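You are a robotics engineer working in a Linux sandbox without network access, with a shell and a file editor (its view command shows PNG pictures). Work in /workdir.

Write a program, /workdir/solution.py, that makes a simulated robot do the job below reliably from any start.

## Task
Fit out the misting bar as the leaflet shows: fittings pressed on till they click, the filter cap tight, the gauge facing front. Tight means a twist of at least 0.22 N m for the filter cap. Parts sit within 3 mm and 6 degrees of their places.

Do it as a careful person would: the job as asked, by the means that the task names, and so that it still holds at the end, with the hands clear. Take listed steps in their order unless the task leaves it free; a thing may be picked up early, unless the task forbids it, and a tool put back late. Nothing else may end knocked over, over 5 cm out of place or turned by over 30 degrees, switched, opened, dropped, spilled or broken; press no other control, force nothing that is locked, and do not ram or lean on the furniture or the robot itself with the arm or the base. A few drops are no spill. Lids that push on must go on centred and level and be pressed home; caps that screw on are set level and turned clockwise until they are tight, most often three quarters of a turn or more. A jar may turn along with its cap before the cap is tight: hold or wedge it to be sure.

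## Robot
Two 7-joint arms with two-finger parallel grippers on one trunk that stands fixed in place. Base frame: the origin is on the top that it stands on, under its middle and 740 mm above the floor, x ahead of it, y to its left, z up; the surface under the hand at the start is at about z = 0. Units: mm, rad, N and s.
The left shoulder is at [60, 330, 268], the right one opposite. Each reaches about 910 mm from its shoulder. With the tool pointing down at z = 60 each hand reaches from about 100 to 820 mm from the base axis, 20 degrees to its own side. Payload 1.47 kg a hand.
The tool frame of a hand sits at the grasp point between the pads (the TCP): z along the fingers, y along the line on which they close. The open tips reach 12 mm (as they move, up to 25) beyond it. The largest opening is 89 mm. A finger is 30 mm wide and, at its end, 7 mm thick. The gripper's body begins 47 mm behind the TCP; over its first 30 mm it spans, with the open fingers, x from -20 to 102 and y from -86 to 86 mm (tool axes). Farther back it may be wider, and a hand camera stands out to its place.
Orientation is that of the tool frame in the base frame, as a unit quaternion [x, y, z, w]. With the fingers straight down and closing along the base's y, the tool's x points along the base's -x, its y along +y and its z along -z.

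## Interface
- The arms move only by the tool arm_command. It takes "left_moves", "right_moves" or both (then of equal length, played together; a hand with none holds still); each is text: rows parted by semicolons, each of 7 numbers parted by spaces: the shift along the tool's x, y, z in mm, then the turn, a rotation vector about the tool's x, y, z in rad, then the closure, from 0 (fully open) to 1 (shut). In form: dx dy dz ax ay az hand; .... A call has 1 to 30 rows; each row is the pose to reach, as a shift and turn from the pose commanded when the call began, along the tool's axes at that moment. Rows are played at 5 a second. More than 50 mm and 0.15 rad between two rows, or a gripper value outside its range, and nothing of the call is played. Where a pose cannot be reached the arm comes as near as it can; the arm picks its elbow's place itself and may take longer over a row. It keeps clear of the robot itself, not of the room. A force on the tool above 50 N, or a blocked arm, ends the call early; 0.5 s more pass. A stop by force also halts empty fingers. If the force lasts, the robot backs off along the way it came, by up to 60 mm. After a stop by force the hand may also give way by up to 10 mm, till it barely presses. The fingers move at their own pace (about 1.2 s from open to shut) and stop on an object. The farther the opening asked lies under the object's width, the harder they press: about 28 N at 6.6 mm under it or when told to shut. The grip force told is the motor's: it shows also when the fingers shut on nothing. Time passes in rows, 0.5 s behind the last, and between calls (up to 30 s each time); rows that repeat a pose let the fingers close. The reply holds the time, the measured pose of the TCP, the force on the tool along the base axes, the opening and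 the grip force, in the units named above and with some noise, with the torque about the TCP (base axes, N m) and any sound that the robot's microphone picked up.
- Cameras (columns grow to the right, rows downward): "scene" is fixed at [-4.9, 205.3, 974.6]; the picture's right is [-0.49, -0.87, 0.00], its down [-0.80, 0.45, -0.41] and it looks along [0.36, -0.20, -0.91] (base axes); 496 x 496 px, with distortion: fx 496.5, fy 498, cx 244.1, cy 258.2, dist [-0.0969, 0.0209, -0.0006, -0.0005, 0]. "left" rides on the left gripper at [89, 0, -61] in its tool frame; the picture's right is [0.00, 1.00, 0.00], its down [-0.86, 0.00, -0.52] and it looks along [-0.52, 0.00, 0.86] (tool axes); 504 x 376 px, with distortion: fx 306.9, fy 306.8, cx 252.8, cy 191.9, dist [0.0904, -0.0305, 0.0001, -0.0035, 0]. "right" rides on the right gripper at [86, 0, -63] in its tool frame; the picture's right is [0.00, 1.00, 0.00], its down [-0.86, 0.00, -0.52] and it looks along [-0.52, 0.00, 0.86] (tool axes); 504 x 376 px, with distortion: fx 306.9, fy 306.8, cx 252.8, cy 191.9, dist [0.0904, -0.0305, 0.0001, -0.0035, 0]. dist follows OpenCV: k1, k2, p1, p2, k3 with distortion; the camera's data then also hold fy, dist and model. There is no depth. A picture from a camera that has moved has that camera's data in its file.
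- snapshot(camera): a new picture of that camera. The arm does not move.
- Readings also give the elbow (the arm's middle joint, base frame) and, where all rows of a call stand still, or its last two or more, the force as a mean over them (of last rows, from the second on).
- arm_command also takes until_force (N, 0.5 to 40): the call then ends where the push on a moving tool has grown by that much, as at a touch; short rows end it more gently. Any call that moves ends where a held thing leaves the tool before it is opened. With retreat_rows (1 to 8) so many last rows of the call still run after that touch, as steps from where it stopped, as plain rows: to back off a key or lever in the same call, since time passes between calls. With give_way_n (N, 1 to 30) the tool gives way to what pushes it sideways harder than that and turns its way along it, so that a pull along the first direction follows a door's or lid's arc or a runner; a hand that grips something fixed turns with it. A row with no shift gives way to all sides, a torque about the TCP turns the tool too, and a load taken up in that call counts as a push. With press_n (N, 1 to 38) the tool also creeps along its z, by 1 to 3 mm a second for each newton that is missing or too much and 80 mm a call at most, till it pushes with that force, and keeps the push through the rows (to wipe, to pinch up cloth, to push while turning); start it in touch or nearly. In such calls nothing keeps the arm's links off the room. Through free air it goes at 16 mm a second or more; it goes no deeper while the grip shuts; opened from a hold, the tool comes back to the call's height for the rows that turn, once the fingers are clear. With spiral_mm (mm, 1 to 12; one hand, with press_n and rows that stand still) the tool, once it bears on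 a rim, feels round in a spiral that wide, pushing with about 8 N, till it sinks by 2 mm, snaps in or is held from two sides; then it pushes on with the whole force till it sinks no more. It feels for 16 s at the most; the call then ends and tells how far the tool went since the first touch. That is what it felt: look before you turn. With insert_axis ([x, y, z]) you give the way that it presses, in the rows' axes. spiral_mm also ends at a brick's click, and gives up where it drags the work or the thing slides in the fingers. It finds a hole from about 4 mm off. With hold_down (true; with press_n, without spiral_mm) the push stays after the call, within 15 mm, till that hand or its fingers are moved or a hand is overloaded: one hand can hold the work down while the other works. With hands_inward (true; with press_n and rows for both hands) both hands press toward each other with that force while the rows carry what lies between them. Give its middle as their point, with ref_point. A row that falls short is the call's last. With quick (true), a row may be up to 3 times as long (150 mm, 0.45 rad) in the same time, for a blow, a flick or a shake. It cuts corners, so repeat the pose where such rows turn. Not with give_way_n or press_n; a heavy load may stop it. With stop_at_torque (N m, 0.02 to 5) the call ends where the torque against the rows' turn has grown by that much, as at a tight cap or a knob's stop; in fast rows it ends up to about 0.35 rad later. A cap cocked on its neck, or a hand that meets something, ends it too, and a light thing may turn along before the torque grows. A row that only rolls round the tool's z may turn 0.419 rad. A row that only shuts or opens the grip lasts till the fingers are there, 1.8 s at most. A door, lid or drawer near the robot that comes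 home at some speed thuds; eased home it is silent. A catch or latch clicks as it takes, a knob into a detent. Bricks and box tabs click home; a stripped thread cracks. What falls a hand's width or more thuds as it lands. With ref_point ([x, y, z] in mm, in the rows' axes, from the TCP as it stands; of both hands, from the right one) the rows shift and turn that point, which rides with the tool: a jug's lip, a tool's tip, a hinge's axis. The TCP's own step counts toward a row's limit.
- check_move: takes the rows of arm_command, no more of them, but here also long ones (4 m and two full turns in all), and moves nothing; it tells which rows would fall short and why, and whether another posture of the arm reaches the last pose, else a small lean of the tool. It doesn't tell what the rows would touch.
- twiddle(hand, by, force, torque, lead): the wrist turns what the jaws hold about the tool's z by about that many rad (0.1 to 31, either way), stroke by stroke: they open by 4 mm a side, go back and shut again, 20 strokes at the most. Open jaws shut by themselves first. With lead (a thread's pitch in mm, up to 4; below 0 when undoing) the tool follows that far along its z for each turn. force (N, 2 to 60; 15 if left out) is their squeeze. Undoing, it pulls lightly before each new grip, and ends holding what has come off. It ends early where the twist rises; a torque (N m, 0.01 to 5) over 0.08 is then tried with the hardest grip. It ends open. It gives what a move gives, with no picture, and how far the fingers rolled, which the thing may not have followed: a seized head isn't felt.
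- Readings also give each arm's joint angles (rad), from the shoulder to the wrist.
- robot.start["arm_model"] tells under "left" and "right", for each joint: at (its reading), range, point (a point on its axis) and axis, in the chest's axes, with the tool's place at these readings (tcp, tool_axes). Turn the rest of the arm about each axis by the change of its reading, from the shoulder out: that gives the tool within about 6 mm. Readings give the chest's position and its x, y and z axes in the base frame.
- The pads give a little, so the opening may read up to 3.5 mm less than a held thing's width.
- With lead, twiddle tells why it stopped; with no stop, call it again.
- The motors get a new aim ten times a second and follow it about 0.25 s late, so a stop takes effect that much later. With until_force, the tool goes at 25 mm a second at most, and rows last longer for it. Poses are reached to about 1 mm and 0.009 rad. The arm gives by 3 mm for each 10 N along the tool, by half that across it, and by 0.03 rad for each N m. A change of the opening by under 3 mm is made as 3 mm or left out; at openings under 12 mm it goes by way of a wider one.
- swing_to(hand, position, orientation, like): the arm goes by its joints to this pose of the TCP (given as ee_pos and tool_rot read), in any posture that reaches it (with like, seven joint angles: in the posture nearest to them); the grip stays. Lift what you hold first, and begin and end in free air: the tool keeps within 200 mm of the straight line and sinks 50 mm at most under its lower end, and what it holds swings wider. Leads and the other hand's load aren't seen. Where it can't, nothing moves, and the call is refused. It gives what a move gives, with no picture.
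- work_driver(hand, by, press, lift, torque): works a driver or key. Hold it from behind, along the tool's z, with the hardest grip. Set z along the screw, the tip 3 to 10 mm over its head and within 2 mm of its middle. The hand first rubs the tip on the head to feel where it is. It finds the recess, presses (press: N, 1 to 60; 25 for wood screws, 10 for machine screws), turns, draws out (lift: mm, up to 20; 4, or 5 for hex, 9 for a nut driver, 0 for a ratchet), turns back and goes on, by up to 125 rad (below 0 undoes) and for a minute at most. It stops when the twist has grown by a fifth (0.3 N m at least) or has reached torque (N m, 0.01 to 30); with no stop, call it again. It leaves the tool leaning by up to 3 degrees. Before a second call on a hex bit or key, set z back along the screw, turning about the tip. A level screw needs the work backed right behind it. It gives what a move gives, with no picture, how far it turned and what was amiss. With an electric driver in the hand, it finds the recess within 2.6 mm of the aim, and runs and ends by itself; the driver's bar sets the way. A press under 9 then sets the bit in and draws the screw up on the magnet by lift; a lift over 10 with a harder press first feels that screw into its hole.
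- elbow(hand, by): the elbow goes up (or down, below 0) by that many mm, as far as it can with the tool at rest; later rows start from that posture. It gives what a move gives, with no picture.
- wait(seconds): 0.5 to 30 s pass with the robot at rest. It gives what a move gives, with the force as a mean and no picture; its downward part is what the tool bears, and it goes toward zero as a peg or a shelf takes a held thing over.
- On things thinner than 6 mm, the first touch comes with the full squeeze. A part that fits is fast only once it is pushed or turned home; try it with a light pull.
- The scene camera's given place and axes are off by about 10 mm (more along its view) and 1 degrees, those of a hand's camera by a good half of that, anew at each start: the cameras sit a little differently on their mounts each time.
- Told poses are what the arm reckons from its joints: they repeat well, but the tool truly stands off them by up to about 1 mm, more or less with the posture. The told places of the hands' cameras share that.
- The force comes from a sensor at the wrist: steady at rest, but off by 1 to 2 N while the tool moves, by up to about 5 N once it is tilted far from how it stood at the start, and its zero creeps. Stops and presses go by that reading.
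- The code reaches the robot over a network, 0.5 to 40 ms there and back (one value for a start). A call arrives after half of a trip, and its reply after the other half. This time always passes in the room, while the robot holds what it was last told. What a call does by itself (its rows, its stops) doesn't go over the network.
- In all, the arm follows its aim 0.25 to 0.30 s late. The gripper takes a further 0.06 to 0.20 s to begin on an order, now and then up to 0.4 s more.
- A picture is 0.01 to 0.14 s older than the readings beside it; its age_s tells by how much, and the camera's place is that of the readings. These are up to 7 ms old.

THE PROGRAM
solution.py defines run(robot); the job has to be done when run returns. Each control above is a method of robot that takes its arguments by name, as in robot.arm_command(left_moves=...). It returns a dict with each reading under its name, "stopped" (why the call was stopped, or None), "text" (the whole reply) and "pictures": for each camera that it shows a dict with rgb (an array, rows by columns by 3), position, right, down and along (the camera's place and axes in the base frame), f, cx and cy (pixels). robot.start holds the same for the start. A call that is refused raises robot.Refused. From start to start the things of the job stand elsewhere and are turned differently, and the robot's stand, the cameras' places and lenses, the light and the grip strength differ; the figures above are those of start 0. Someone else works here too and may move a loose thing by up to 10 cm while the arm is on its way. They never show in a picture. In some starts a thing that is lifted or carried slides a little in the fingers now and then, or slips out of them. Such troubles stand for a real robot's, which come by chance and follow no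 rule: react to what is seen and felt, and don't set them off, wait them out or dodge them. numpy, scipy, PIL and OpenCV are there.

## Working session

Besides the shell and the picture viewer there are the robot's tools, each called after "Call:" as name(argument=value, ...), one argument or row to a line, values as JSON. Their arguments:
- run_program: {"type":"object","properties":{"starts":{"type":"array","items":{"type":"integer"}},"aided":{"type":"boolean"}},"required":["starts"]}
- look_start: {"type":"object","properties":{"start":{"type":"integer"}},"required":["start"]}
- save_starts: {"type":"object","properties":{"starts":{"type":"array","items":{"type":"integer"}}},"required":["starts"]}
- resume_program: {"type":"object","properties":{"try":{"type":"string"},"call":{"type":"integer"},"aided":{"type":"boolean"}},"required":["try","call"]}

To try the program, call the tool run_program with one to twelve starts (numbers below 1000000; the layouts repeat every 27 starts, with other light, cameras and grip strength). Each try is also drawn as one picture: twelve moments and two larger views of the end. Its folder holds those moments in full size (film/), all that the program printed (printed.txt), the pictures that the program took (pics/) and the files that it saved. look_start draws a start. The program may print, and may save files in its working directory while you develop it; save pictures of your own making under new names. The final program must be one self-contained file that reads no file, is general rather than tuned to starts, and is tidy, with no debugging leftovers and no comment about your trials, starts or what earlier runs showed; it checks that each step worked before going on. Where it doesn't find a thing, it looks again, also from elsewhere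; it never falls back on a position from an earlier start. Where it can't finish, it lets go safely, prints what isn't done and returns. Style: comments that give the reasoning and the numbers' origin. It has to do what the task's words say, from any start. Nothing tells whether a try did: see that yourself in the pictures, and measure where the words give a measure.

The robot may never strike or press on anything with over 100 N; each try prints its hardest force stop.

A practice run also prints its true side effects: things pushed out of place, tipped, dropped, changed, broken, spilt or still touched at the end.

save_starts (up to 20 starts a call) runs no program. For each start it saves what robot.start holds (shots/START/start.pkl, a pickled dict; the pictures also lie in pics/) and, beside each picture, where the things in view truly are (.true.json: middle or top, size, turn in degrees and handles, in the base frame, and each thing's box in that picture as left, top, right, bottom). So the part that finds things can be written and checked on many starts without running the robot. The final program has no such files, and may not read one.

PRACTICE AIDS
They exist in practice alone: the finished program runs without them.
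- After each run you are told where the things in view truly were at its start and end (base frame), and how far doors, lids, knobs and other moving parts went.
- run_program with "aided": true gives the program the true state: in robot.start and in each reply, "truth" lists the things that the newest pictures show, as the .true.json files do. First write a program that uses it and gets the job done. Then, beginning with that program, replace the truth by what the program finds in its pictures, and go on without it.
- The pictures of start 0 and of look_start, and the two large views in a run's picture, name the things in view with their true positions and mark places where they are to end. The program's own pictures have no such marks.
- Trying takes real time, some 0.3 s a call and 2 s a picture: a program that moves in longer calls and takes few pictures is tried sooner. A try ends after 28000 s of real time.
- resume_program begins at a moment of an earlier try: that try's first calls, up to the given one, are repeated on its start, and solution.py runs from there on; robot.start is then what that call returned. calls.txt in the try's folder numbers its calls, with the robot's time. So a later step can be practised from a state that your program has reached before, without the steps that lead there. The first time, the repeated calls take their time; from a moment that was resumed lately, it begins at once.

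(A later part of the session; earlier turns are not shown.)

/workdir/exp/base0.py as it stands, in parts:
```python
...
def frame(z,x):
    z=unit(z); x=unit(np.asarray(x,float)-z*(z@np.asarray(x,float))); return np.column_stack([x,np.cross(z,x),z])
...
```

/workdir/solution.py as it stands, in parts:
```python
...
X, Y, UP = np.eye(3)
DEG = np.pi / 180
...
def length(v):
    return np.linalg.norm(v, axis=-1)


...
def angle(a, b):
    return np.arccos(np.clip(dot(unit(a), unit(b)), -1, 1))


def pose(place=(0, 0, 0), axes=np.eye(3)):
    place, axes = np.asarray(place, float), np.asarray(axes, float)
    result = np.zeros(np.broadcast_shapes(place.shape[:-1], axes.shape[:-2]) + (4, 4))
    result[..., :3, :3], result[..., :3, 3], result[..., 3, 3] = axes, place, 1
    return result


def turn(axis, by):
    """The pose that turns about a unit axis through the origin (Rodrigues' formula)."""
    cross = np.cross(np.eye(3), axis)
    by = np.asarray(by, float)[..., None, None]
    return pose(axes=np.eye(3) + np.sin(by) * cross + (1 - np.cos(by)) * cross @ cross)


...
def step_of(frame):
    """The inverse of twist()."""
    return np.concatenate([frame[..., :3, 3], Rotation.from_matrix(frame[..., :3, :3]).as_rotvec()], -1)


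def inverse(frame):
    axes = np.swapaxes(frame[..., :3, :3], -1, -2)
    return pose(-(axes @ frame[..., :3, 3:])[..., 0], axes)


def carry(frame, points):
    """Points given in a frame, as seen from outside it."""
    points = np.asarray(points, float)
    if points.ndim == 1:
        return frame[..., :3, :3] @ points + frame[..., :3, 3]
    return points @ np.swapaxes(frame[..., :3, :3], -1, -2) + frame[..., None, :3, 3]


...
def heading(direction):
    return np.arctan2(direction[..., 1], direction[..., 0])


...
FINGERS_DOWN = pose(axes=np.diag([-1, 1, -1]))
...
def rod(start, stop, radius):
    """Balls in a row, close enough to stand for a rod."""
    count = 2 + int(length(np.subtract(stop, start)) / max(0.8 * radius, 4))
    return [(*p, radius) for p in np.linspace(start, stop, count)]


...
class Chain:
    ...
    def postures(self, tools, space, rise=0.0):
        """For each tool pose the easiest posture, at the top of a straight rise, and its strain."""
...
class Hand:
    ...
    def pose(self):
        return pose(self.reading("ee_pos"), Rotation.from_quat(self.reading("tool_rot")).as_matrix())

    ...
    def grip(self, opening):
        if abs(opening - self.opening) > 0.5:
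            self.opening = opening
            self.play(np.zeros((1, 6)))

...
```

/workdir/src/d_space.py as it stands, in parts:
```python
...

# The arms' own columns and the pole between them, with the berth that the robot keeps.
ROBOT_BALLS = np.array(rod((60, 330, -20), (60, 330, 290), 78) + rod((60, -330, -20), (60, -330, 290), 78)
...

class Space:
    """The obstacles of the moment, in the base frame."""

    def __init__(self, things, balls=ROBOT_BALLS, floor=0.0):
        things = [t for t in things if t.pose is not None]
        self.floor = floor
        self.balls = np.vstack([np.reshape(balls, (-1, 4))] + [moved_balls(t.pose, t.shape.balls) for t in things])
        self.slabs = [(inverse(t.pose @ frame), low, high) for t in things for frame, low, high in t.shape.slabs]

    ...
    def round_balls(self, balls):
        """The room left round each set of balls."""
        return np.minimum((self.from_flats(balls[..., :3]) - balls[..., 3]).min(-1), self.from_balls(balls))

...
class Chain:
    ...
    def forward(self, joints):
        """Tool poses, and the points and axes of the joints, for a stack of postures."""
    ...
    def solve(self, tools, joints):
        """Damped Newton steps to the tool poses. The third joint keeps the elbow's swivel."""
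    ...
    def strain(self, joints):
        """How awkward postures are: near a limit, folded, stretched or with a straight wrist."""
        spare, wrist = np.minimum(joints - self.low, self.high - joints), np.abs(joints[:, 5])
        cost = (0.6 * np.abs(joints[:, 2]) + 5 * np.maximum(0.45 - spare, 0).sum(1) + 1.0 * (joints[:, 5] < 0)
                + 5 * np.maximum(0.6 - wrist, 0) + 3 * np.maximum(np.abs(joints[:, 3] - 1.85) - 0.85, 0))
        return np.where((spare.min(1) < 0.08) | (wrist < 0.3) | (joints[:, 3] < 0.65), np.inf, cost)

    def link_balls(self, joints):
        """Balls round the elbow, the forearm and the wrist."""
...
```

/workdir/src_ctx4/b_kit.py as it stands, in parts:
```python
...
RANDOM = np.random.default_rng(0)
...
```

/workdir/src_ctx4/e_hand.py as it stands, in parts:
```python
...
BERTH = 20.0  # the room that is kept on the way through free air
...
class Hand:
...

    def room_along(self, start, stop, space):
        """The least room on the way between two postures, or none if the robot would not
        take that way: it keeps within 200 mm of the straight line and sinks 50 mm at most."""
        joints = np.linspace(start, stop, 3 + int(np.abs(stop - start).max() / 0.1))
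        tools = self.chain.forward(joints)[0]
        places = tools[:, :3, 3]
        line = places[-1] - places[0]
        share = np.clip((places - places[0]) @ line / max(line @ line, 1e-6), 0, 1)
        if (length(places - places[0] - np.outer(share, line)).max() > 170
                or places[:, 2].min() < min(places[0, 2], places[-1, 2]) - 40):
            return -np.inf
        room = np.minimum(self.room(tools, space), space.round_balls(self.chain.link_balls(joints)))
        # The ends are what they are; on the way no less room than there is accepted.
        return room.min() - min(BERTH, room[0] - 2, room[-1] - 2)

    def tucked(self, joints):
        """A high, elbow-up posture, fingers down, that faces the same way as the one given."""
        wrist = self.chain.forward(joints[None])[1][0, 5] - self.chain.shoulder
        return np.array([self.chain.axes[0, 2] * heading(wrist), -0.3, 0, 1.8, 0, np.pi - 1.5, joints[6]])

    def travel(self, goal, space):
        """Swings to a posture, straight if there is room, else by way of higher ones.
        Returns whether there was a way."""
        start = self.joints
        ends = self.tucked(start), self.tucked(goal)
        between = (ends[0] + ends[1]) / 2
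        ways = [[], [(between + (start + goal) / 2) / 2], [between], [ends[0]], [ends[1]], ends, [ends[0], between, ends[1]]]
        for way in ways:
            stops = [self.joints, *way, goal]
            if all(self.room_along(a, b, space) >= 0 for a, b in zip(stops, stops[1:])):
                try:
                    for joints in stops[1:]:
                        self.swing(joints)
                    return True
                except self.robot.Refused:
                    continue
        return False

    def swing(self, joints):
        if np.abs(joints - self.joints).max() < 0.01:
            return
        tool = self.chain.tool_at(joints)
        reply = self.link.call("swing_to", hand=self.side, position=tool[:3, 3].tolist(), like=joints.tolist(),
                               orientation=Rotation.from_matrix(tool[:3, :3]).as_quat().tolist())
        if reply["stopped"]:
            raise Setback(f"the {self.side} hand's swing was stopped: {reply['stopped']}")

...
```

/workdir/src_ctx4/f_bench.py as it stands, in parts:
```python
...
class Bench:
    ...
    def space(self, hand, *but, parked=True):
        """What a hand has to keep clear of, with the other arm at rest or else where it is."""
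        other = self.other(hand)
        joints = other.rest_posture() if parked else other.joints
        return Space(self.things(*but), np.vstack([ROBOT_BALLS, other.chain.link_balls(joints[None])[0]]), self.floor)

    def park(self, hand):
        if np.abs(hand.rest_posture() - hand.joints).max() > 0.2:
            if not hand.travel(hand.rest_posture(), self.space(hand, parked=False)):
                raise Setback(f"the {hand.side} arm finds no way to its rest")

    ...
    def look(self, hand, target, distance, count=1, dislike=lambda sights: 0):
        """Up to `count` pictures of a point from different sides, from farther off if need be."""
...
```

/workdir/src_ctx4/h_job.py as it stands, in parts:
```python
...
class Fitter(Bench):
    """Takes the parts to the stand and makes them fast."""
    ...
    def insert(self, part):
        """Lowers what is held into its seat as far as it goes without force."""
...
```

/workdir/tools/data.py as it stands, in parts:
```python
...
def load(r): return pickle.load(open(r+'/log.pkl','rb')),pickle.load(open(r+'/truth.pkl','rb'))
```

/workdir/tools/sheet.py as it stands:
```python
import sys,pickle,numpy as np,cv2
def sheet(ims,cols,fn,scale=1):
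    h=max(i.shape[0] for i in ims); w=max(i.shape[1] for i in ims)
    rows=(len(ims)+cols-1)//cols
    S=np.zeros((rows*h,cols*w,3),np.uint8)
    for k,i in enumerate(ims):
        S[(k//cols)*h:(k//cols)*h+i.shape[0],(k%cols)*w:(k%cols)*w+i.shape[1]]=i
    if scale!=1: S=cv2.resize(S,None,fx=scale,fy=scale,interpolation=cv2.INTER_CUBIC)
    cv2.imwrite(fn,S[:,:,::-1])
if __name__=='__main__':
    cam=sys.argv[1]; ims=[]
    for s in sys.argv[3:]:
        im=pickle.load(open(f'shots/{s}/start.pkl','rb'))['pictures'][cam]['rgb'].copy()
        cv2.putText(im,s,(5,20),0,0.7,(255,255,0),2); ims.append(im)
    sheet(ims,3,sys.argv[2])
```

```bash
cd /workdir; cat > exp/probe.py <<'E'

def run(robot):
    b=Fitter(robot); b.floor=0
    import re
    def probe(hand,start,direction,step=4,n=30,tag=''):
        st=step_of(inverse(hand.pose)@start)
        rows=[st]+[step_of(inverse(hand.pose)@pose(np.multiply(direction,step*k))@start) for k in range(1,n)]
        r=robot.check_move(**{hand.side+'_moves':';'.join(' '.join(f'{v:.4f}' for v in (*s,1.0)) for s in rows)})
        print(tag,r['text'][:420].replace('\n',' | '))
    L,R=b.hands
    b.park(R); L.grip(0)
    for yaw in (0,90,180,-90):
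        t=pose((260,0,200))@turn(UP,yaw*DEG)@FINGERS_DOWN
        j,c=L.chain.postures(t[None],b.space(L)); b.go(L,j[0])
        for z in (30,80,150):
            probe(L,pose((180,0,z))@turn(UP,yaw*DEG)@FINGERS_DOWN,(-1,0,0),tag=f'pole yaw{yaw} z{z}:')
    r=robot.snapshot(camera='left')
    for yaw in (180,):
        t=pose((260,0,200))@turn(UP,0)@FINGERS_DOWN@turn(UP,np.pi)
        for tgt in ((0,0,50),(0,0,250)):
            b.look(L,tgt,380,2)
    b.park(L); R.grip(0)
    for yaw in (0,90,180,-90):
        t=pose((260,270,200))@turn(UP,yaw*DEG)@FINGERS_DOWN
        j,c=R.chain.postures(t[None],b.space(R)); b.go(R,j[0])
        for z in (30,110):
            probe(R,pose((230,310,z))@turn(UP,yaw*DEG)@FINGERS_DOWN,(-1,0,0),tag=f'col yaw{yaw} z{z}:')
E
cat src/[a-z]_*.py exp/probe.py > solution.py
```

```text
(no output)
```

Call:
run_program(
  starts=[0],
  aided=true,
)

```text
start 0: the program crashed; ended at 28 s after 28 calls; force stops 0; side effects: none; picture: runs/017_start0/film.png
truly, at the start (base frame, mm): misting bar stand middle [277.0, -33.0, 37.0], turned 179.0 degrees; filter screen middle [267.0, -199.0, 34.0], turned 42.0 degrees; red riser pipe middle [332.0, 173.0, 14.0], turned -149.0 degrees; red mist nozzle middle [323.0, 242.0, 18.0], turned -90.0 degrees; yellow riser pipe middle [390.0, 290.0, 61.0], turned -90.0 degrees; yellow mist nozzle middle [467.0, 238.0, 9.0], turned 13.0 degrees; green riser pipe middle [390.0, 350.0, 74.0], turned -90.0 degrees; green mist nozzle middle [317.0, 316.0, 18.0], turned 132.0 degrees; filter cap middle [300.0, -348.0, 22.0], turned -96.0 degrees; pressure gauge middle [379.0, -357.0, 47.0], turned -96.0 degrees; end stopper middle [224.0, -357.0, 20.0], turned -29.0 degrees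; tap grip middle [415.0, 152.0, 8.0], turned -116.0 degrees; hose coupling middle [173.0, 258.0, 13.0], turned -177.0 degrees; leaflet middle [568.0, -20.0, 133.0], turned -85.0 degrees; ware board middle [310.0, 290.0, 13.0], turned -90.0 degrees
truly, at the end (base frame, mm): misting bar stand middle [277.0, -33.0, 37.0], turned 179.0 degrees; filter screen middle [267.0, -199.0, 34.0], turned 42.0 degrees; red riser pipe middle [332.0, 173.0, 14.0], turned -149.0 degrees; red mist nozzle middle [323.0, 242.0, 18.0], turned -90.0 degrees; yellow riser pipe middle [390.0, 290.0, 61.0], turned -90.0 degrees; green mist nozzle middle [317.0, 316.0, 18.0], turned 132.0 degrees; filter cap middle [300.0, -348.0, 22.0], turned -96.0 degrees; pressure gauge middle [379.0, -357.0, 47.0], turned -96.0 degrees; end stopper middle [224.0, -357.0, 20.0], turned -29.0 degrees; tap grip middle [415.0, 152.0, 8.0], turned -116.0 degrees; hose coupling middle [173.0, 258.0, 13.0], turned -177.0 degrees; tea towel middle [283.0, -554.0, 18.0], its own corners [[276.0, -541.0, 1.0], [230.0, -646.0, 5.0], [239.0, -639.0, 14.0], [391.0, -478.0, 1.0]], 30% lying open
pole yaw0 z30: left hand would fall short: row 16, 17, 18, 19, 20, 21, 22, 23, 24, 25, 26, 27, 28, 29, 30 (row 16: the arm would meet the robot's body; short by 3.0 mm and 0.0 rad; no clear posture reaches the last pose from here)
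pole yaw0 z80: left hand would fall short: row 20, 21, 22, 23, 24, 25, 26, 27, 28, 29, 30 (row 20: the arm would meet the robot's body; short by 6.0 mm and 0.0 rad; no clear posture reaches the last pose from here; it does with the tool turned by [-0.524, 0.0, 0.0] rad about the base axes)
pole yaw0 z150: left hand would fall short: row 24, 25, 26, 27, 28, 29, 30 (row 24: the arm would meet the robot's body; short by 4.0 mm and 0.0 rad; no clear posture reaches the last pose from here; it does with the tool turned by [0.0, 0.262, 0.0] rad about the base axes)
pole yaw90 z30: left hand would fall short: row 26, 27, 28, 29, 30 (row 26: the arm would meet the robot's body; short by 5.0 mm and 0.0 rad; no clear posture reaches the last pose from here)
pole yaw90 z80: every row is in reach
pole yaw90 z150: every row is in reach
pole yaw180 z30: left hand would fall short: row 29, 30 (row 29: the arm would meet the robot's body; short by 4.0 mm and 0.0 rad; no clear posture reaches the last pose from here)
pole yaw180 z80: every row is in reach
pole yaw180 z150: every row is in reach
pole yaw-90 z30: left hand would fall short: row 26, 27, 28, 29, 30 (row 26: the arm would meet the robot's body; short by 5.0 mm and 0.0 rad; no clear posture reaches the last pose from here)
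pole yaw-90 z80: every row is in reach
pole yaw-90 z150: every row is in reach
Traceback (most recent call last):
  File "solution.py", line 1990, in run
    b.park(L); R.grip(0)
    ~~~~~~^^^
  File "solution.py", line 1265, in park
    raise Setback(f"the {hand.side} arm finds no way to its rest")
<run_path>.Setback: the left arm finds no way to its rest
```

```bash
cd /workdir; ls runs/017_start0/pics | grep png; cat runs/017_start0/calls.txt | tail -12; python3 - <<'E'
import sys,glob,cv2,json; sys.path.insert(0,'tools')
from sheet import sheet
fs=sorted(glob.glob('runs/017_start0/pics/0[12]*_left.png'))
for f in fs: print(f,open(f[:-3]+'json').read()[:170])
sheet([cv2.imread(f)[:,:,::-1] for f in fs],3,'view/a.png',0.9)
E
```

```text
000_left.png
000_right.png
000_scene.png
021_left.png
023_left.png
027_left.png
029_left.png
032_left.png
17 15.0 s check_move
18 15.1 s check_move
19 15.1 s snapshot
20 17.0 s swing_to
21 17.0 s snapshot
22 18.7 s swing_to
23 20.4 s swing_to
24 20.4 s snapshot
25 23.1 s swing_to
26 23.1 s snapshot
27 28.0 s swing_to
28 28.0 s snapshot
runs/017_start0/pics/021_left.png {"position": [260.5, 89.6, 260.3], "right": [1.0, -0.0042, -0.002], "down": [-0.0026, -0.8551, 0.5186], "along": [-0.0039, -0.5185, -0.8551], "f": 306.9, "cx": 252.8, "cy
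runs/017_start0/pics/023_left.png {"position": [175.4, -57.1, 381.6], "right": [0.7921, -0.3753, -0.4813], "down": [-0.3232, -0.9268, 0.1909], "along": [-0.5178, 0.0044, -0.8555], "f": 306.9, "cx": 252.8,
runs/017_start0/pics/027_left.png {"position": [119.0, 207.9, 344.7], "right": [0.8666, -0.499, -0.0007], "down": [-0.3326, -0.5786, 0.7447], "along": [-0.3721, -0.645, -0.6675], "f": 306.9, "cx": 252.8, 
runs/017_start0/pics/029_left.png {"position": [174.3, 18.3, 586.6], "right": [-0.4826, -0.8261, 0.2909], "down": [-0.664, 0.5617, 0.4935], "along": [-0.5712, 0.045, -0.8196], "f": 306.9, "cx": 252.8, "cy
```

View /workdir/view/a.png

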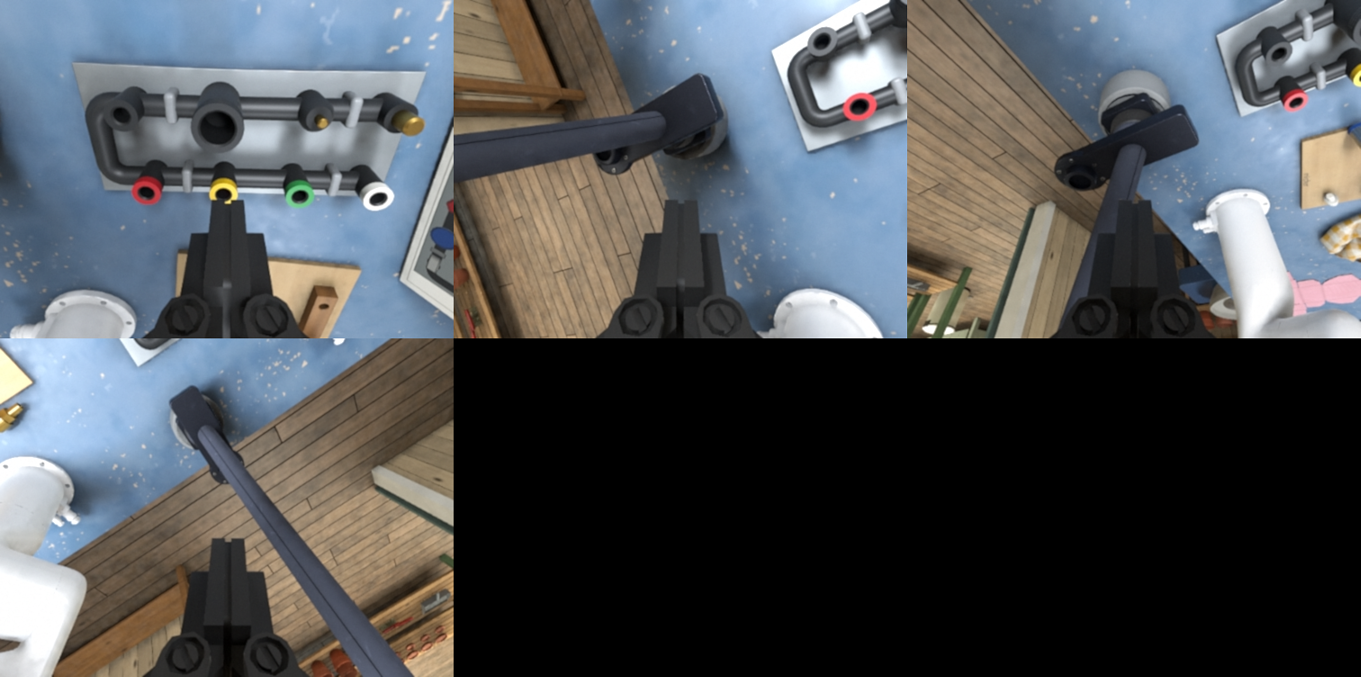

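```bash
cd /workdir; cat > /tmp/tri.py <<'E'
import json,numpy as np,cv2
def ray(f,u,v):
    c=json.load(open(f'runs/017_start0/pics/{f}_left.json'))
    K=np.array([[c['f'],0,c['cx']],[0,c['fy'],c['cy']],[0,0,1]]); p=cv2.undistortPoints(np.array([[[u,v]]],float),K,np.array(c['dist']))[0,0]
    d=p[0]*np.array(c['right'])+p[1]*np.array(c['down'])+np.array(c['along']); return np.array(c['position']),d/np.linalg.norm(d)
def tri(*obs):
    A=np.zeros((3,3));b=np.zeros(3)
    for f,u,v in obs:
        ox,oy={'023':(454,0),'027':(907,0),'029':(0,338)}[f]
        o,d=ray(f,(u-ox)/.9,(v-oy)/.9); M=np.eye(3)-np.outer(d,d); A+=M;b+=M@o
    return np.linalg.solve(A,b).round()
print('rod foot',tri(('023',655,127),('027',1131,155),('029',205,433)))
print('plate front',tri(('023',712,93),('027',1189,123),('029',183,393)))
print('plate back',tri(('023',610,157),('027',1080,178),('029',228,470)))
for f,u,v in (('023',727,125),('027',1133,72),('027',1100,100),('027',1168,100),('029',170,425),('029',221,420)):
    ox,oy={'023':(454,0),'027':(907,0),'029':(0,338)}[f]; o,d=ray(f,(u-ox)/.9,(v-oy)/.9); print((o-d*o[2]/d[2]).round())
E
python3 /tmp/tri.py; python3 - <<'E'
import json
for s in range(0,40,2): print(s,json.load(open(f'/workdir/shots/{s}/pics/000_scene.json'))['position'],end='; ')
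E
python3 tools/sheet.py scene view/a.png 1 2 4 5 14 23
```

```text
rod foot [ -1.   2. 104.]
plate front [75.  2. 94.]
plate back [-85.  -1. 103.]
[ 44. -17.   0.]
[25. 48.  0.]
[-38.  35.   0.]
[ 47. -13.   0.]
[21. 42.  0.]
[-30. -52.   0.]
0 [-4.9, 205.3, 974.6]; 2 [-386.9, 697.7, 1519.4]; 4 [-23.5, 841.0, 331.7]; 6 [-170.9, -1175.8, 446.2]; 8 [-36.3, 105.1, 1012.4]; 10 [29.4, -841.4, 502.5]; 12 [-66.2, -78.7, 1043.4]; 14 [35.0, -829.4, 460.9]; 16 [1.4, -265.5, 1021.2]; 18 [109.3, 829.0, 440.7]; 20 [-53.6, -1161.1, 547.5]; 22 [-228.2, 1211.9, 700.0]; 24 [-112.7, 1129.7, 379.0]; 26 [-27.0, 162.2, 982.0]; 28 [44.1, 859.3, 353.9]; 30 [-412.1, 1394.3, 832.1]; 32 [-121.0, -24.8, 1104.3]; 34 [46.9, -835.3, 469.5]; 36 [6.2, -950.9, 433.6]; 38 [19.3, 66.6, 998.9]; 
```

View /workdir/view/a.png

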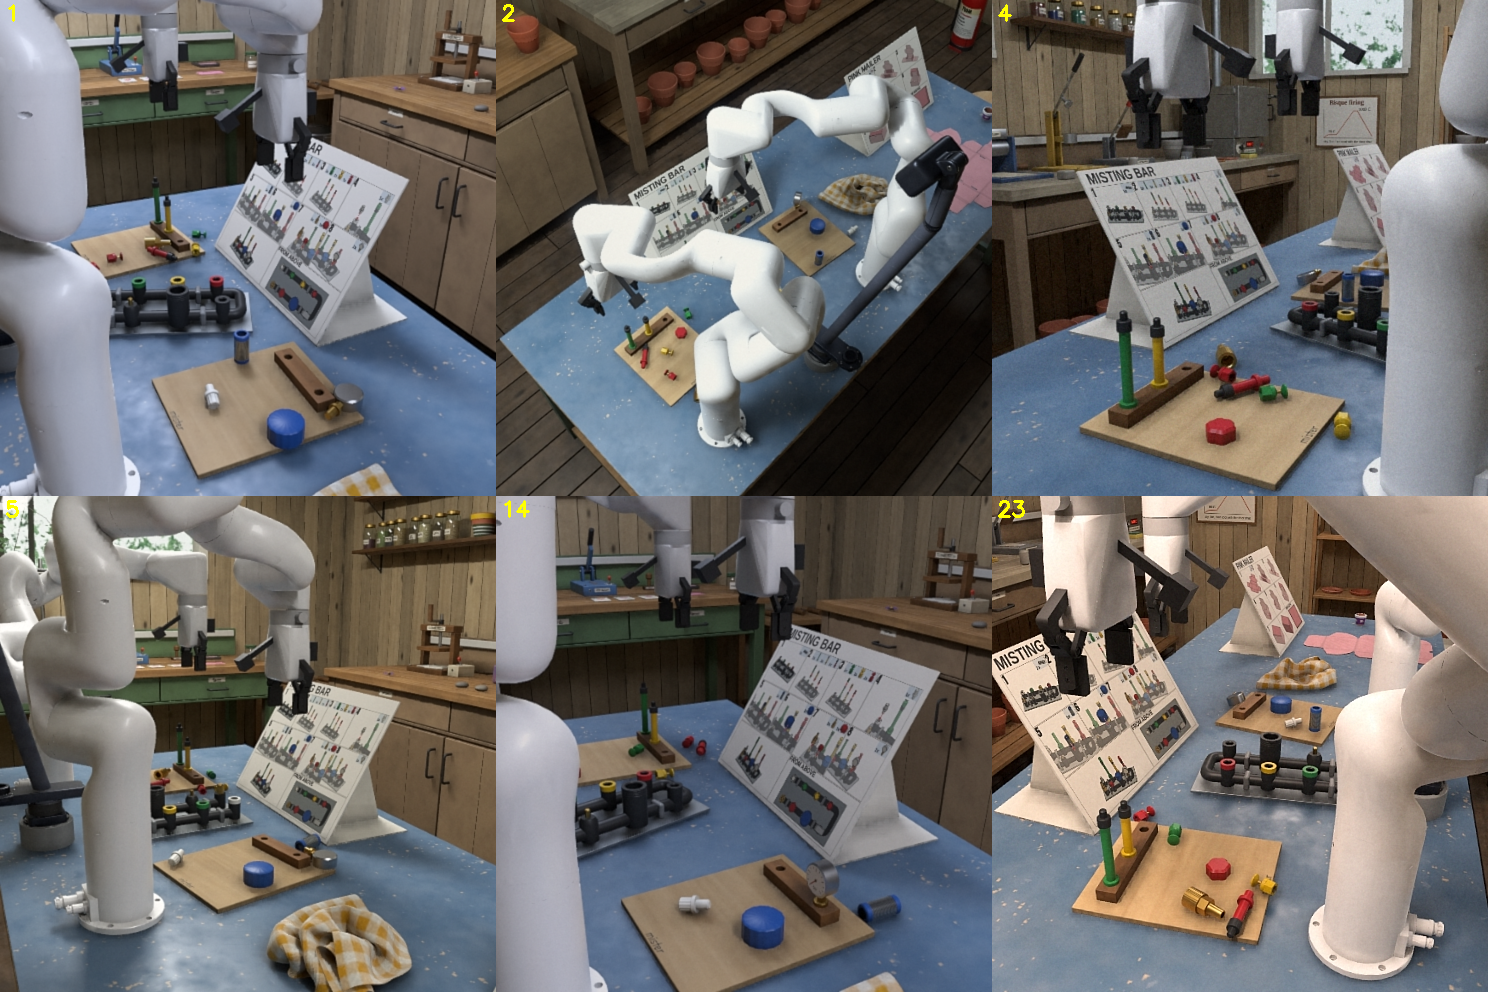

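```bash
cd /workdir
cat > tools/hook.py <<'E'


# ======== development tracing (not part of the final program)
import pickle as _pickle, time as _time, traceback as _tb
_LOG, _DEPTH, _OUT, _T = [], [0], open("trace.txt", "w"), [0.0]
_NAMES = {'cap': 'filter cap', 'tap': 'tap grip', 'coupling': 'hose coupling', 'gauge': 'pressure gauge', 'screen': 'filter screen', 'stopper': 'end stopper', 'stand': 'misting bar stand', 'leaflet': 'leaflet'}
for _c in ('red', 'green', 'yellow'):
    _NAMES[_c + ' riser'] = _c + ' riser pipe'; _NAMES[_c + ' nozzle'] = _c + ' mist nozzle'
_TRUTH, _BENCH = {}, []
def _v(a, n=1): return "[" + " ".join(f"{x:.{n}f}" for x in np.ravel(a)) + "]"
def _say(s):
    _OUT.write(f"{len(_LOG):4d} t{_T[0]:6.1f} c{_time.process_time():5.0f} " + "  " * _DEPTH[0] + s + "\n"); _OUT.flush()
def _short(a):
    if isinstance(a, Thing): return a.name
    if isinstance(a, Hand): return a.side
    if isinstance(a, Way):
        t = a.frame @ a.hold.tool
        return f"<{a.hand.side[0]} c{a.cost:.1f} phi{angle(a.hold.tool[:3,2],-UP)/DEG:.0f} lean{angle(t[:3,2],-UP)/DEG:.0f}{'u' if t[2,0]>0 else 'd'} w{a.hold.width:.0f} o{a.opening:.0f} h{a.hold.cost:.1f} q{_v(a.joints)}>"
    if isinstance(a, (bool, np.bool_, str)) or a is None: return str(a)
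    if isinstance(a, (int, float)): return f"{a:.2f}"
    if isinstance(a, np.ndarray) and a.shape == (4, 4): return "@" + _v(a[:3, 3])
    if isinstance(a, np.ndarray) and a.size <= 7: return _v(a)
    if isinstance(a, (list, tuple)) and len(a) < 13: return "(" + ",".join(map(_short, a)) + ")"
    return "."
def _err(thing, frame):
    t = _TRUTH.get(_NAMES.get(thing.name))
    if frame is None or t is None: return ""
    if thing.name == 'stand': return f" err{_v(frame[:2,3]-t['centre'][:2])} yaw{(heading(frame[:3,0])/DEG-t['yaw']+180)%360-180:.1f}"
    if thing.flat: return ""
    return f" err{_v(carry(frame,thing.shape.middle)-t['centre'])} tilt {angle(frame[:3,2],UP)/DEG:.1f}/{t.get('tilt')}"
class Spy:
    def __init__(s, robot): s._r, s.start, s.Refused = robot, robot.start, robot.Refused
    def __getattr__(s, name):
        f = getattr(s._r, name)
        def call(**k):
            try: r = f(**k)
            except s.Refused as e:
                _LOG.append((name, k, str(e))); _say(f"!! {name} refused: {e}"); raise
            _LOG.append((name, k, {**r, 'pictures': {c: {n: v for n, v in p.items() if n != 'rgb'} for c, p in (r.get('pictures') or {}).items()}}))
            _T[0] = r.get('t', _T[0])
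            if name == 'snapshot':
                tr = r.get('truth') or []
                for t in (tr.get('things', []) if isinstance(tr, dict) else tr): _TRUTH[t['name']] = t
                _say(f". snapshot #{sum(l[0]=='snapshot' for l in _LOG)} {k['camera']}")
            elif name != 'check_move':
                h = k.get('hand') or ('left' if 'left_moves' in k else 'right')
                rows = k.get(h + '_moves', '').split(';')
                opt = {n: v for n, v in k.items() if n not in ('left_moves', 'right_moves', 'hand', 'position', 'orientation', 'like', 'insert_axis')}
                _say(f". {name[:5]} {h[0]} n{len(rows)} {opt or ''} p{_v(r[h+'_ee_pos'])} f{_v(r[h+'_contact_force'])} tz{r[h+'_wrist_torque'][2]:.2f} g{r[h+'_finger_gap']:.1f}"
                     + (f" q{_v(r[h+'_joint angles'])}" if name == 'swing_to' else "") + (f" STOP {r['stopped']}" if r.get('stopped') else "") + (f" HEARD {r['heard']}" if r.get('heard') else ""))
            return r
        return call
def _trace(cls, names):
    for name in names.split():
        if not hasattr(cls, name): continue
        def wrap(f, name=name):
            def g(self, *a, **k):
                _say(f"{name}({', '.join(map(_short, a))})"); _DEPTH[0] += 1
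                try: r = f(self, *a, **k)
                except Exception as e:
                    _DEPTH[0] -= 1; _say(f"{name} XX {type(e).__name__}: {e}"); raise
                _DEPTH[0] -= 1
                extra = ""
                if name in ('spot', 'still_there'): extra = _err(a[1], a[1].pose) + (" at" + _v(a[1].middle, 0) if a[1].pose is not None else "")
                if name == 'check_grasp': extra = _err(self.hand.part, self.hand.pose @ self.hand.grasp)
                if r is not None or extra: _say(f"{name} -> {_short(r)}{extra}")
                return r
            return g
        setattr(cls, name, wrap(getattr(cls, name)))
_trace(Fitter, "survey spot find still_there take check_grasp bring_over let_go lay_down insert rearrange mount touch_top press grip_from_above screw_on read_dial face_front recover seated fit_out inspect take_hold turn_held")
_print = print
def print(*a):
    _say("PRINT " + " ".join(map(str, a))); _print(*a)
_run = run
def run(robot):
    try: _run(Spy(robot))
    except BaseException:
        _say(_tb.format_exc()); raise
    finally:
        _pickle.dump(({**robot.start, 'pictures': {c: {n: v for n, v in p.items() if n != 'rgb'} for c, p in robot.start['pictures'].items()}}, _LOG), open("log.pkl", "wb"))
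E
cat > tools/build.sh <<'E'
#!/bin/bash
cd /workdir
if [ "$1" = final ]; then cat src/[a-z]_*.py > solution.py; else shift; cat src/[a-z]_*.py "$@" tools/hook.py > solution.py; fi
python3 -m py_compile solution.py && wc -l solution.py
E
chmod +x tools/build.sh
python3 - <<'E'
p='src/d_space.py'; s=open(p).read()
old=s[s.index("# The arms' own columns"):s.index('class Space:')]
new='''# The arms' own columns, with the berth that the robot keeps, and the mast between them:
# its foot, the plate on that, and its rod.
ROBOT_BALLS = np.array(rod((60, 330, -20), (60, 330, 290), 72) + rod((60, -330, -20), (60, -330, 290), 72) + rod((0, 0, 0), (0, 0, 45), 50)
                       + rod((0, 13, 95), (63, 13, 95), 15) + rod((0, -13, 95), (63, -13, 95), 15) + rod((0, 0, 100), (-150, 0, 700), 30))


'''
s=s.replace(old,new); open(p,'w').write(s)

p='src/e_hand.py'; s=open(p).read()
old=s[s.index("    def room_along("):s.index('    def tucked(')]
new='''    def clear_swing(self, start, stop, space):
        """Whether there is room on the way between two postures."""
        joints = np.linspace(start, stop, 3 + int(np.abs(stop - start).max() / 0.1))
        room = np.minimum(self.room(self.chain.forward(joints)[0], space), space.round_balls(self.chain.link_balls(joints)))
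        # The ends are what they are; on the way no less room than there is accepted.
        return room.min() >= min(BERTH, room[0] - 2, room[-1] - 2)

    def legs(self, start, stop):
        """The stops that a swing needs, since the robot keeps within 200 mm of the straight
        line and sinks 50 mm at most. It can't stop with its wrist straight."""
        joints = np.linspace(start, stop, 21)
        places = self.chain.forward(joints)[0][:, :3, 3]
        line = places[-1] - places[0]
        share = np.clip((places - places[0]) @ line / max(line @ line, 1e-6), 0, 1)
        bent = [k for k in (10, 8, 12, 6, 14) if abs(joints[k, 5]) > 0.3]
        if not bent or (length(places - places[0] - np.outer(share, line)).max() < 160 and places[:, 2].min() > places[[0, -1], 2].min() - 35):
            return [stop]
        return self.legs(start, joints[bent[0]]) + self.legs(joints[bent[0]], stop)

'''
s=s.replace(old,new)
old=s[s.index("    def travel("):s.index('    def swing(')]
new='''    def travel(self, goal, space):
        """Swings to a posture: straight if there is room, else by way of higher postures, or
        of chance ones near those. Returns whether there was a way."""
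        first, last = self.tucked(self.joints), self.tucked(goal)
        between, halfway = (first + last) / 2, (self.joints + goal) / 2
        ways = [[], [(between + halfway) / 2], [between], [first], [last], [first, last]]
        for _ in range(40):
            vias = np.array([first, last]) + RANDOM.uniform(0, 0.8, (2, 1)) * ([self.joints - first, goal - last]) + RANDOM.normal(0, 0.3, (2, 7))
            roomy = np.minimum(self.room(self.chain.forward(vias)[0], space), space.round_balls(self.chain.link_balls(vias))) > BERTH
            ways += [vias] if roomy.all() and np.isfinite(self.chain.strain(vias)).all() else []
        for way in ways:
            stretches = list(zip([self.joints, *way], [*way, goal]))
            if all(self.clear_swing(*stretch, space) for stretch in stretches):
                try:
                    for stretch in stretches:
                        for joints in self.legs(*stretch):
                            self.swing(joints)
                    return True
                except self.robot.Refused:
                    continue
        return False

'''
s=s.replace(old,new); open(p,'w').write(s)
E
sed -i 's/^    for yaw in (0,90,180,-90):\n        t=pose((260,0,200/XX/' exp/probe.py; python3 - <<'E'
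s=open('/workdir/exp/probe.py').read()
a=s.index("    for yaw in (0,90,180,-90):\n        t=pose((260,0,200"); b=s.index("    b.park(L)")
open('/workdir/exp/probe.py','w').write(s[:a]+s[b:])
E
tools/build.sh dev exp/probe.py
```

```text
2074 solution.py
```

Call:
run_program(
  starts=[0],
  aided=true,
)

```text
start 0: the program ran to its end; ended at 245 s after 128 calls; force stops 0; side effects: none; picture: runs/018_start0/film.png
truly, at the start (base frame, mm): misting bar stand middle [277.0, -33.0, 37.0], turned 179.0 degrees; filter screen middle [267.0, -199.0, 34.0], turned 42.0 degrees; red riser pipe middle [332.0, 173.0, 14.0], turned -149.0 degrees; red mist nozzle middle [323.0, 242.0, 18.0], turned -90.0 degrees; yellow riser pipe middle [390.0, 290.0, 61.0], turned -90.0 degrees; yellow mist nozzle middle [467.0, 238.0, 9.0], turned 13.0 degrees; green riser pipe middle [390.0, 350.0, 74.0], turned -90.0 degrees; green mist nozzle middle [317.0, 316.0, 18.0], turned 132.0 degrees; filter cap middle [300.0, -348.0, 22.0], turned -96.0 degrees; pressure gauge middle [379.0, -357.0, 47.0], turned -96.0 degrees; end stopper middle [224.0, -357.0, 20.0], turned -29.0 degrees; tap grip middle [415.0, 152.0, 8.0], turned -116.0 degrees; hose coupling middle [173.0, 258.0, 13.0], turned -177.0 degrees; leaflet middle [568.0, -20.0, 133.0], turned -85.0 degrees; ware board middle [310.0, 290.0, 13.0], turned -90.0 degrees
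truly, at the end (base frame, mm): misting bar stand middle [277.0, -33.0, 37.0], turned 179.0 degrees; filter screen middle [267.0, -199.0, 34.0], turned 42.0 degrees; red riser pipe middle [332.0, 173.0, 14.0], turned -149.0 degrees; red mist nozzle middle [323.0, 242.0, 18.0], turned -91.0 degrees; yellow riser pipe middle [390.0, 290.0, 61.0], turned -90.0 degrees; yellow mist nozzle middle [467.0, 238.0, 9.0], turned 13.0 degrees; green riser pipe middle [390.0, 350.0, 74.0], turned -90.0 degrees; green mist nozzle middle [317.0, 316.0, 18.0], turned 132.0 degrees; end stopper middle [224.0, -357.0, 20.0], turned -29.0 degrees; tap grip middle [415.0, 152.0, 8.0], turned -116.0 degrees; hose coupling middle [173.0, 258.0, 13.0], turned -177.0 degrees; ware board middle [310.0, 290.0, 13.0], turned -90.0 degrees; leaflet middle [572.0, -2.0, 133.0], turned -84.0 degrees
col yaw0 z30: right hand would fall short: row 1, 2, 3, 4, 5, 6, 7, 8, 9, 10, 11, 12, 13, 14, 15, 16, 17, 18, 19, 20, 21, 22, 23, 24, 25, 26, 27, 28, 29, 30 (row 1: the arm would meet the robot's body; short by 32.0 mm and 0.052 rad; no clear posture reaches the last pose from here)
col yaw0 z110: right hand would fall short: row 1, 2, 3, 4, 5, 6, 7, 8, 9, 10, 11, 12, 13, 14, 15, 16, 17, 18, 19, 20, 21, 22, 23, 24, 25, 26, 27, 28, 29, 30 (row 1: the arm would meet the other arm; short by 143.0 mm and 0.244 rad; no clear posture reaches the last pose from here)
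col yaw90 z30: right hand would fall short: row 1, 2, 3, 4, 5, 6, 7, 8, 9, 10, 11, 12, 13, 14, 15, 16, 17, 18, 19, 20, 21, 22, 23, 24, 25, 26, 27, 28, 29, 30 (row 1: the arm would meet the other arm; short by 43.0 mm and 0.0 rad; no clear posture reaches the last pose from here)
col yaw90 z110: right hand would fall short: row 1, 2, 3, 4, 5, 6, 7, 8, 9, 10, 11, 12, 13, 14, 15, 16, 17, 18, 19, 20, 21, 22, 23, 24, 25, 26, 27, 28, 29, 30 (row 1: the arm would meet the other arm; short by 46.0 mm and 0.0 rad; no clear posture reaches the last pose from here)
col yaw180 z30: right hand would fall short: row 2, 3, 4, 5, 6, 7, 8, 9, 10, 11, 12, 13, 14, 15, 16, 17, 18, 19, 20, 21, 22, 23, 24, 25, 26, 27, 28, 29, 30 (row 2: the arm would meet the other arm; short by 4.0 mm and 0.0 rad; no clear posture reaches the last pose from here)
col yaw180 z110: right hand would fall short: row 1, 2, 3, 4, 5, 6, 7, 8, 9, 10, 11, 12, 13, 14, 15, 16, 17, 18, 19, 20, 21, 22, 23, 24, 25, 26, 27, 28, 29, 30 (row 1: the arm would meet the other arm; short by 57.0 mm and 0.0 rad; no clear posture reaches the last pose from here)
col yaw-90 z30: right hand would fall short: row 1, 2, 3, 4, 5, 6, 7, 8, 9, 10, 11, 12, 13, 14, 15, 16, 17, 18, 19, 20, 21, 22, 23, 24, 25, 26, 27, 28, 29, 30 (row 1: the arm would meet the other arm; short by 84.0 mm and 0.0 rad; no clear posture reaches the last pose from here)
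col yaw-90 z110: right hand would fall short: row 1, 2, 3, 4, 5, 6, 7, 8, 9, 10, 11, 12, 13, 14, 15, 16, 17, 18, 19, 20, 21, 22, 23, 24, 25, 26, 27, 28, 29, 30 (row 1: the arm would meet the other arm; short by 43.0 mm and 0.0 rad; no clear posture reaches the last pose from here)
```

```bash
cd /workdir; cut -c1-220 runs/018_start0/trace.txt | grep -v PRINT | head -40; python3 - <<'E'
import pickle
s=pickle.load(open('/workdir/shots/0/start.pkl','rb'))
for h in('left','right'):
    for k,v in s['arm_model'][h].items(): print(h,k,v)
E
```

```text
   1 t   2.6 c    1 . swing r n1  p[489.0 -434.7 391.1] f[-0.1 0.0 0.0] tz0.00 g88.8 q[-0.3 -0.1 0.1 1.7 -0.0 1.6 -2.5]
   2 t   4.2 c    1 . swing r n1  p[217.8 -669.4 417.8] f[0.0 -0.1 0.1] tz0.00 g88.8 q[-1.1 -0.3 -0.0 1.8 -0.0 1.6 -2.5]
   3 t   6.2 c    1 . arm_c l n1  p[353.2 298.0 348.8] f[-0.2 0.2 -0.1] tz0.00 g0.0
   4 t   9.7 c    1 . swing l n1  p[218.9 670.2 418.2] f[-0.3 0.0 -0.1] tz0.00 g0.0 q[-1.2 -0.3 0.0 1.8 0.0 1.6 -2.4]
   5 t  12.5 c    1 . arm_c r n1  p[218.3 -670.4 417.5] f[-0.1 0.0 0.0] tz0.01 g0.0
   6 t  15.5 c    1 . swing r n1  p[578.5 -300.3 337.2] f[0.0 -0.1 -0.1] tz0.00 g0.0 q[0.1 0.1 0.0 1.6 -0.0 1.4 -2.2]
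   7 t  15.5 c    1 !! swing_to refused: it found no way there; nothing moved
   8 t  17.4 c    1 . swing r n1  p[509.8 -304.4 385.6] f[0.0 0.0 -0.2] tz0.00 g0.0 q[0.0 -0.1 0.0 1.7 -0.0 1.5 -2.2]
   9 t  17.4 c    1 !! swing_to refused: it found no way there; nothing moved
  10 t  18.4 c    1 . swing r n1  p[435.3 -309.6 417.7] f[-0.2 -0.2 -0.3] tz0.00 g0.0 q[0.0 -0.3 0.0 1.8 0.0 1.6 -2.2]
  11 t  18.4 c    1 !! swing_to refused: it found no way there; nothing moved
  12 t  20.5 c    1 . swing r n1  p[216.4 -671.6 417.5] f[0.1 0.0 -0.1] tz0.00 g0.0 q[-1.1 -0.3 -0.0 1.8 -0.0 1.6 -2.5]
  13 t  23.4 c    1 . swing r n1  p[578.7 -303.3 337.9] f[0.1 0.0 0.0] tz0.00 g0.0 q[0.0 0.1 0.0 1.6 -0.0 1.4 -2.2]
  14 t  23.4 c    1 !! swing_to refused: it found no way there; nothing moved
  15 t  26.4 c    1 . swing r n1  p[179.6 26.2 418.2] f[0.1 0.0 -0.1] tz-0.01 g0.0 q[1.2 -0.3 0.0 1.8 0.0 1.6 -1.9]
  16 t  26.4 c    1 !! swing_to refused: it found no way there; nothing moved
  17 t  29.3 c    1 . swing r n1  p[435.4 -309.5 417.6] f[-0.1 0.1 0.0] tz0.00 g0.0 q[0.1 -0.3 -0.0 1.8 0.0 1.6 -2.2]
  18 t  32.2 c    1 . swing r n1  p[216.9 -671.3 418.0] f[-0.1 -0.1 -0.1] tz0.00 g0.0 q[-1.1 -0.3 -0.0 1.8 -0.0 1.6 -2.5]
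  19 t  35.1 c    1 . swing r n1  p[435.2 -310.3 418.3] f[-0.1 -0.1 0.1] tz0.00 g0.0 q[0.1 -0.3 -0.0 1.8 0.0 1.6 -2.2]
  20 t  37.2 c    1 . swing r n1  p[177.6 25.9 417.7] f[0.1 0.2 0.0] tz-0.01 g0.0 q[1.2 -0.3 0.0 1.8 0.0 1.6 -1.9]
  21 t  37.2 c    1 !! swing_to refused: it found no way there; nothing moved
  22 t  40.1 c    1 . swing r n1  p[510.1 -173.4 394.3] f[-0.1 -0.6 -0.4] tz0.02 g0.0 q[0.1 -0.2 0.3 1.8 -0.1 1.3 -2.2]
  23 t  42.9 c    1 . swing r n1  p[537.8 -635.3 379.5] f[-0.1 -0.3 -1.0] tz0.01 g0.0 q[-1.0 -0.0 0.4 1.8 -0.1 1.0 -2.4]
  24 t  45.6 c    1 . swing r n1  p[582.4 -190.3 211.9] f[0.0 0.3 0.0] tz0.00 g0.0 q[-0.1 0.3 0.4 1.7 -0.1 1.3 -2.2]
  25 t  47.7 c    1 . swing r n1  p[258.5 84.3 66.2] f[0.3 1.8 -1.0] tz0.05 g0.0 q[1.0 0.7 0.2 1.5 -0.1 1.6 -2.1]
  26 t  47.7 c    1 !! swing_to refused: it found no way there; nothing moved
  27 t  50.5 c    1 . swing r n1  p[567.6 -430.3 367.3] f[-0.2 0.3 -0.6] tz0.00 g0.0 q[-0.0 0.1 -0.1 1.6 -0.2 1.4 -2.5]
  28 t  53.2 c    1 . swing r n1  p[27.2 -732.1 642.3] f[-0.1 1.3 -1.9] tz0.00 g0.0 q[-1.0 -0.6 -0.3 1.7 -0.3 1.3 -2.9]
  29 t  56.2 c    1 . swing r n1  p[494.8 -404.5 592.7] f[-0.1 -1.0 -1.1] tz0.07 g0.0 q[0.1 -0.3 -0.2 1.5 -0.2 1.5 -2.5]
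  30 t  58.3 c    1 . swing r n1  p[196.7 127.5 519.7] f[-0.1 -0.7 0.1] tz0.01 g0.0 q[1.3 -0.0 0.0 1.3 -0.1 1.7 -2.1]
  31 t  58.3 c    1 !! swing_to refused: it found no way there; nothing moved
  32 t  62.0 c    1 . swing r n1  p[333.8 -181.5 423.0] f[0.7 1.0 0.6] tz0.09 g0.0 q[-0.4 -0.4 0.4 1.8 0.6 2.0 -2.4]
  33 t  64.7 c    1 . swing r n1  p[230.9 -121.9 230.5] f[0.4 2.7 -1.0] tz0.16 g0.0 q[1.1 0.0 -0.2 2.1 0.0 1.9 -1.8]
  34 t  64.7 c    1 !! swing_to refused: it found no way there; nothing moved
  35 t  67.8 c    1 . swing r n1  p[221.5 -543.9 343.1] f[0.7 -0.1 0.7] tz0.05 g0.0 q[-1.0 -0.3 -0.1 2.0 0.2 2.0 -2.3]
  36 t  70.5 c    1 . swing r n1  p[565.0 -159.8 232.1] f[-0.2 0.4 -0.3] tz0.00 g0.0 q[0.7 0.3 -0.3 1.7 -0.1 1.3 -1.9]
  37 t  70.5 c    1 !! swing_to refused: it found no way there; nothing moved
  38 t  72.4 c    1 . swing r n1  p[425.0 -627.5 317.3] f[0.2 0.1 0.1] tz-0.01 g0.0 q[-0.2 0.0 -0.5 1.7 -0.0 1.4 -2.3]
  39 t  75.0 c    1 . swing r n1  p[16.5 -724.3 386.8] f[0.0 -0.5 -0.1] tz0.00 g0.0 q[-1.3 -0.2 -0.4 1.8 0.0 1.6 -2.8]
  40 t  78.0 c    1 . swing r n1  p[586.6 -464.4 334.1] f[0.0 0.2 0.2] tz0.00 g0.0 q[-0.0 0.3 -0.2 1.4 0.0 1.5 -2.5]
left at [1.21911, -0.90583, -0.65206, 2.20697, -0.50039, 1.70466, -2.43596]
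left range [[-3.05433, 3.05433], [-2.02458, 2.05949], [-3.05433, 3.05433], [-0.05236, 3.15905], [-3.05433, 3.05433], [-1.65806, 3.10669], [-3.05433, 3.05433]]
left point [[60.0, 330.0, 0.0], [60.0, 330.0, 0.0], [-19.4, 546.5, 180.8], [19.4, 533.3, 213.6], [295.1, 348.2, 327.7], [295.1, 348.2, 327.7], [353.1, 298.6, 230.9]]
left axis [[0.0, 0.0, -1.0], [0.9388, 0.3444, 0.0], [0.2711, -0.7388, -0.617], [0.6172, 0.6253, -0.4776], [-0.7552, 0.6412, -0.1365], [0.6475, 0.7621, -0.0027], [-0.0006, 0.004, 1.0]]
left slides [False, False, False, False, False, False, False]
left tcp [353.2, 298.0, 81.1]
left tool_axes [[-1.0, -0.0013, -0.0006], [-0.0013, 1.0, -0.004], [0.0006, -0.004, -1.0]]
right at [0.42289, 0.09006, 0.23457, 1.57499, -0.02094, 1.47899, -2.48343]
right range [[-3.05433, 3.05433], [-2.02458, 2.05949], [-3.05433, 3.05433], [-0.05236, 3.15905], [-3.05433, 3.05433], [-1.65806, 3.10669], [-3.05433, 3.05433]]
right point [[60.0, -330.0, 0.0], [60.0, -330.0, 0.0], [84.0, -319.2, 291.8], [125.4, -287.2, 287.3], [401.8, -75.4, 333.0], [401.8, -75.4, 333.0], [461.9, -28.9, 236.0]]
right axis [[0.0, 0.0, 1.0], [-0.4104, 0.9119, 0.0], [0.0821, 0.0369, 0.9959], [-0.6102, 0.792, 0.0209], [0.7876, 0.6093, -0.0918], [-0.6119, 0.791, 0.0002], [-0.0002, 0.0, -1.0]]
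right slides [False, False, False, False, False, False, False]
right tcp [461.9, -28.9, 86.2]
right tool_axes [[-1.0, -0.0002, 0.0002], [-0.0002, 1.0, 0.0], [-0.0002, 0.0, -1.0]]
```

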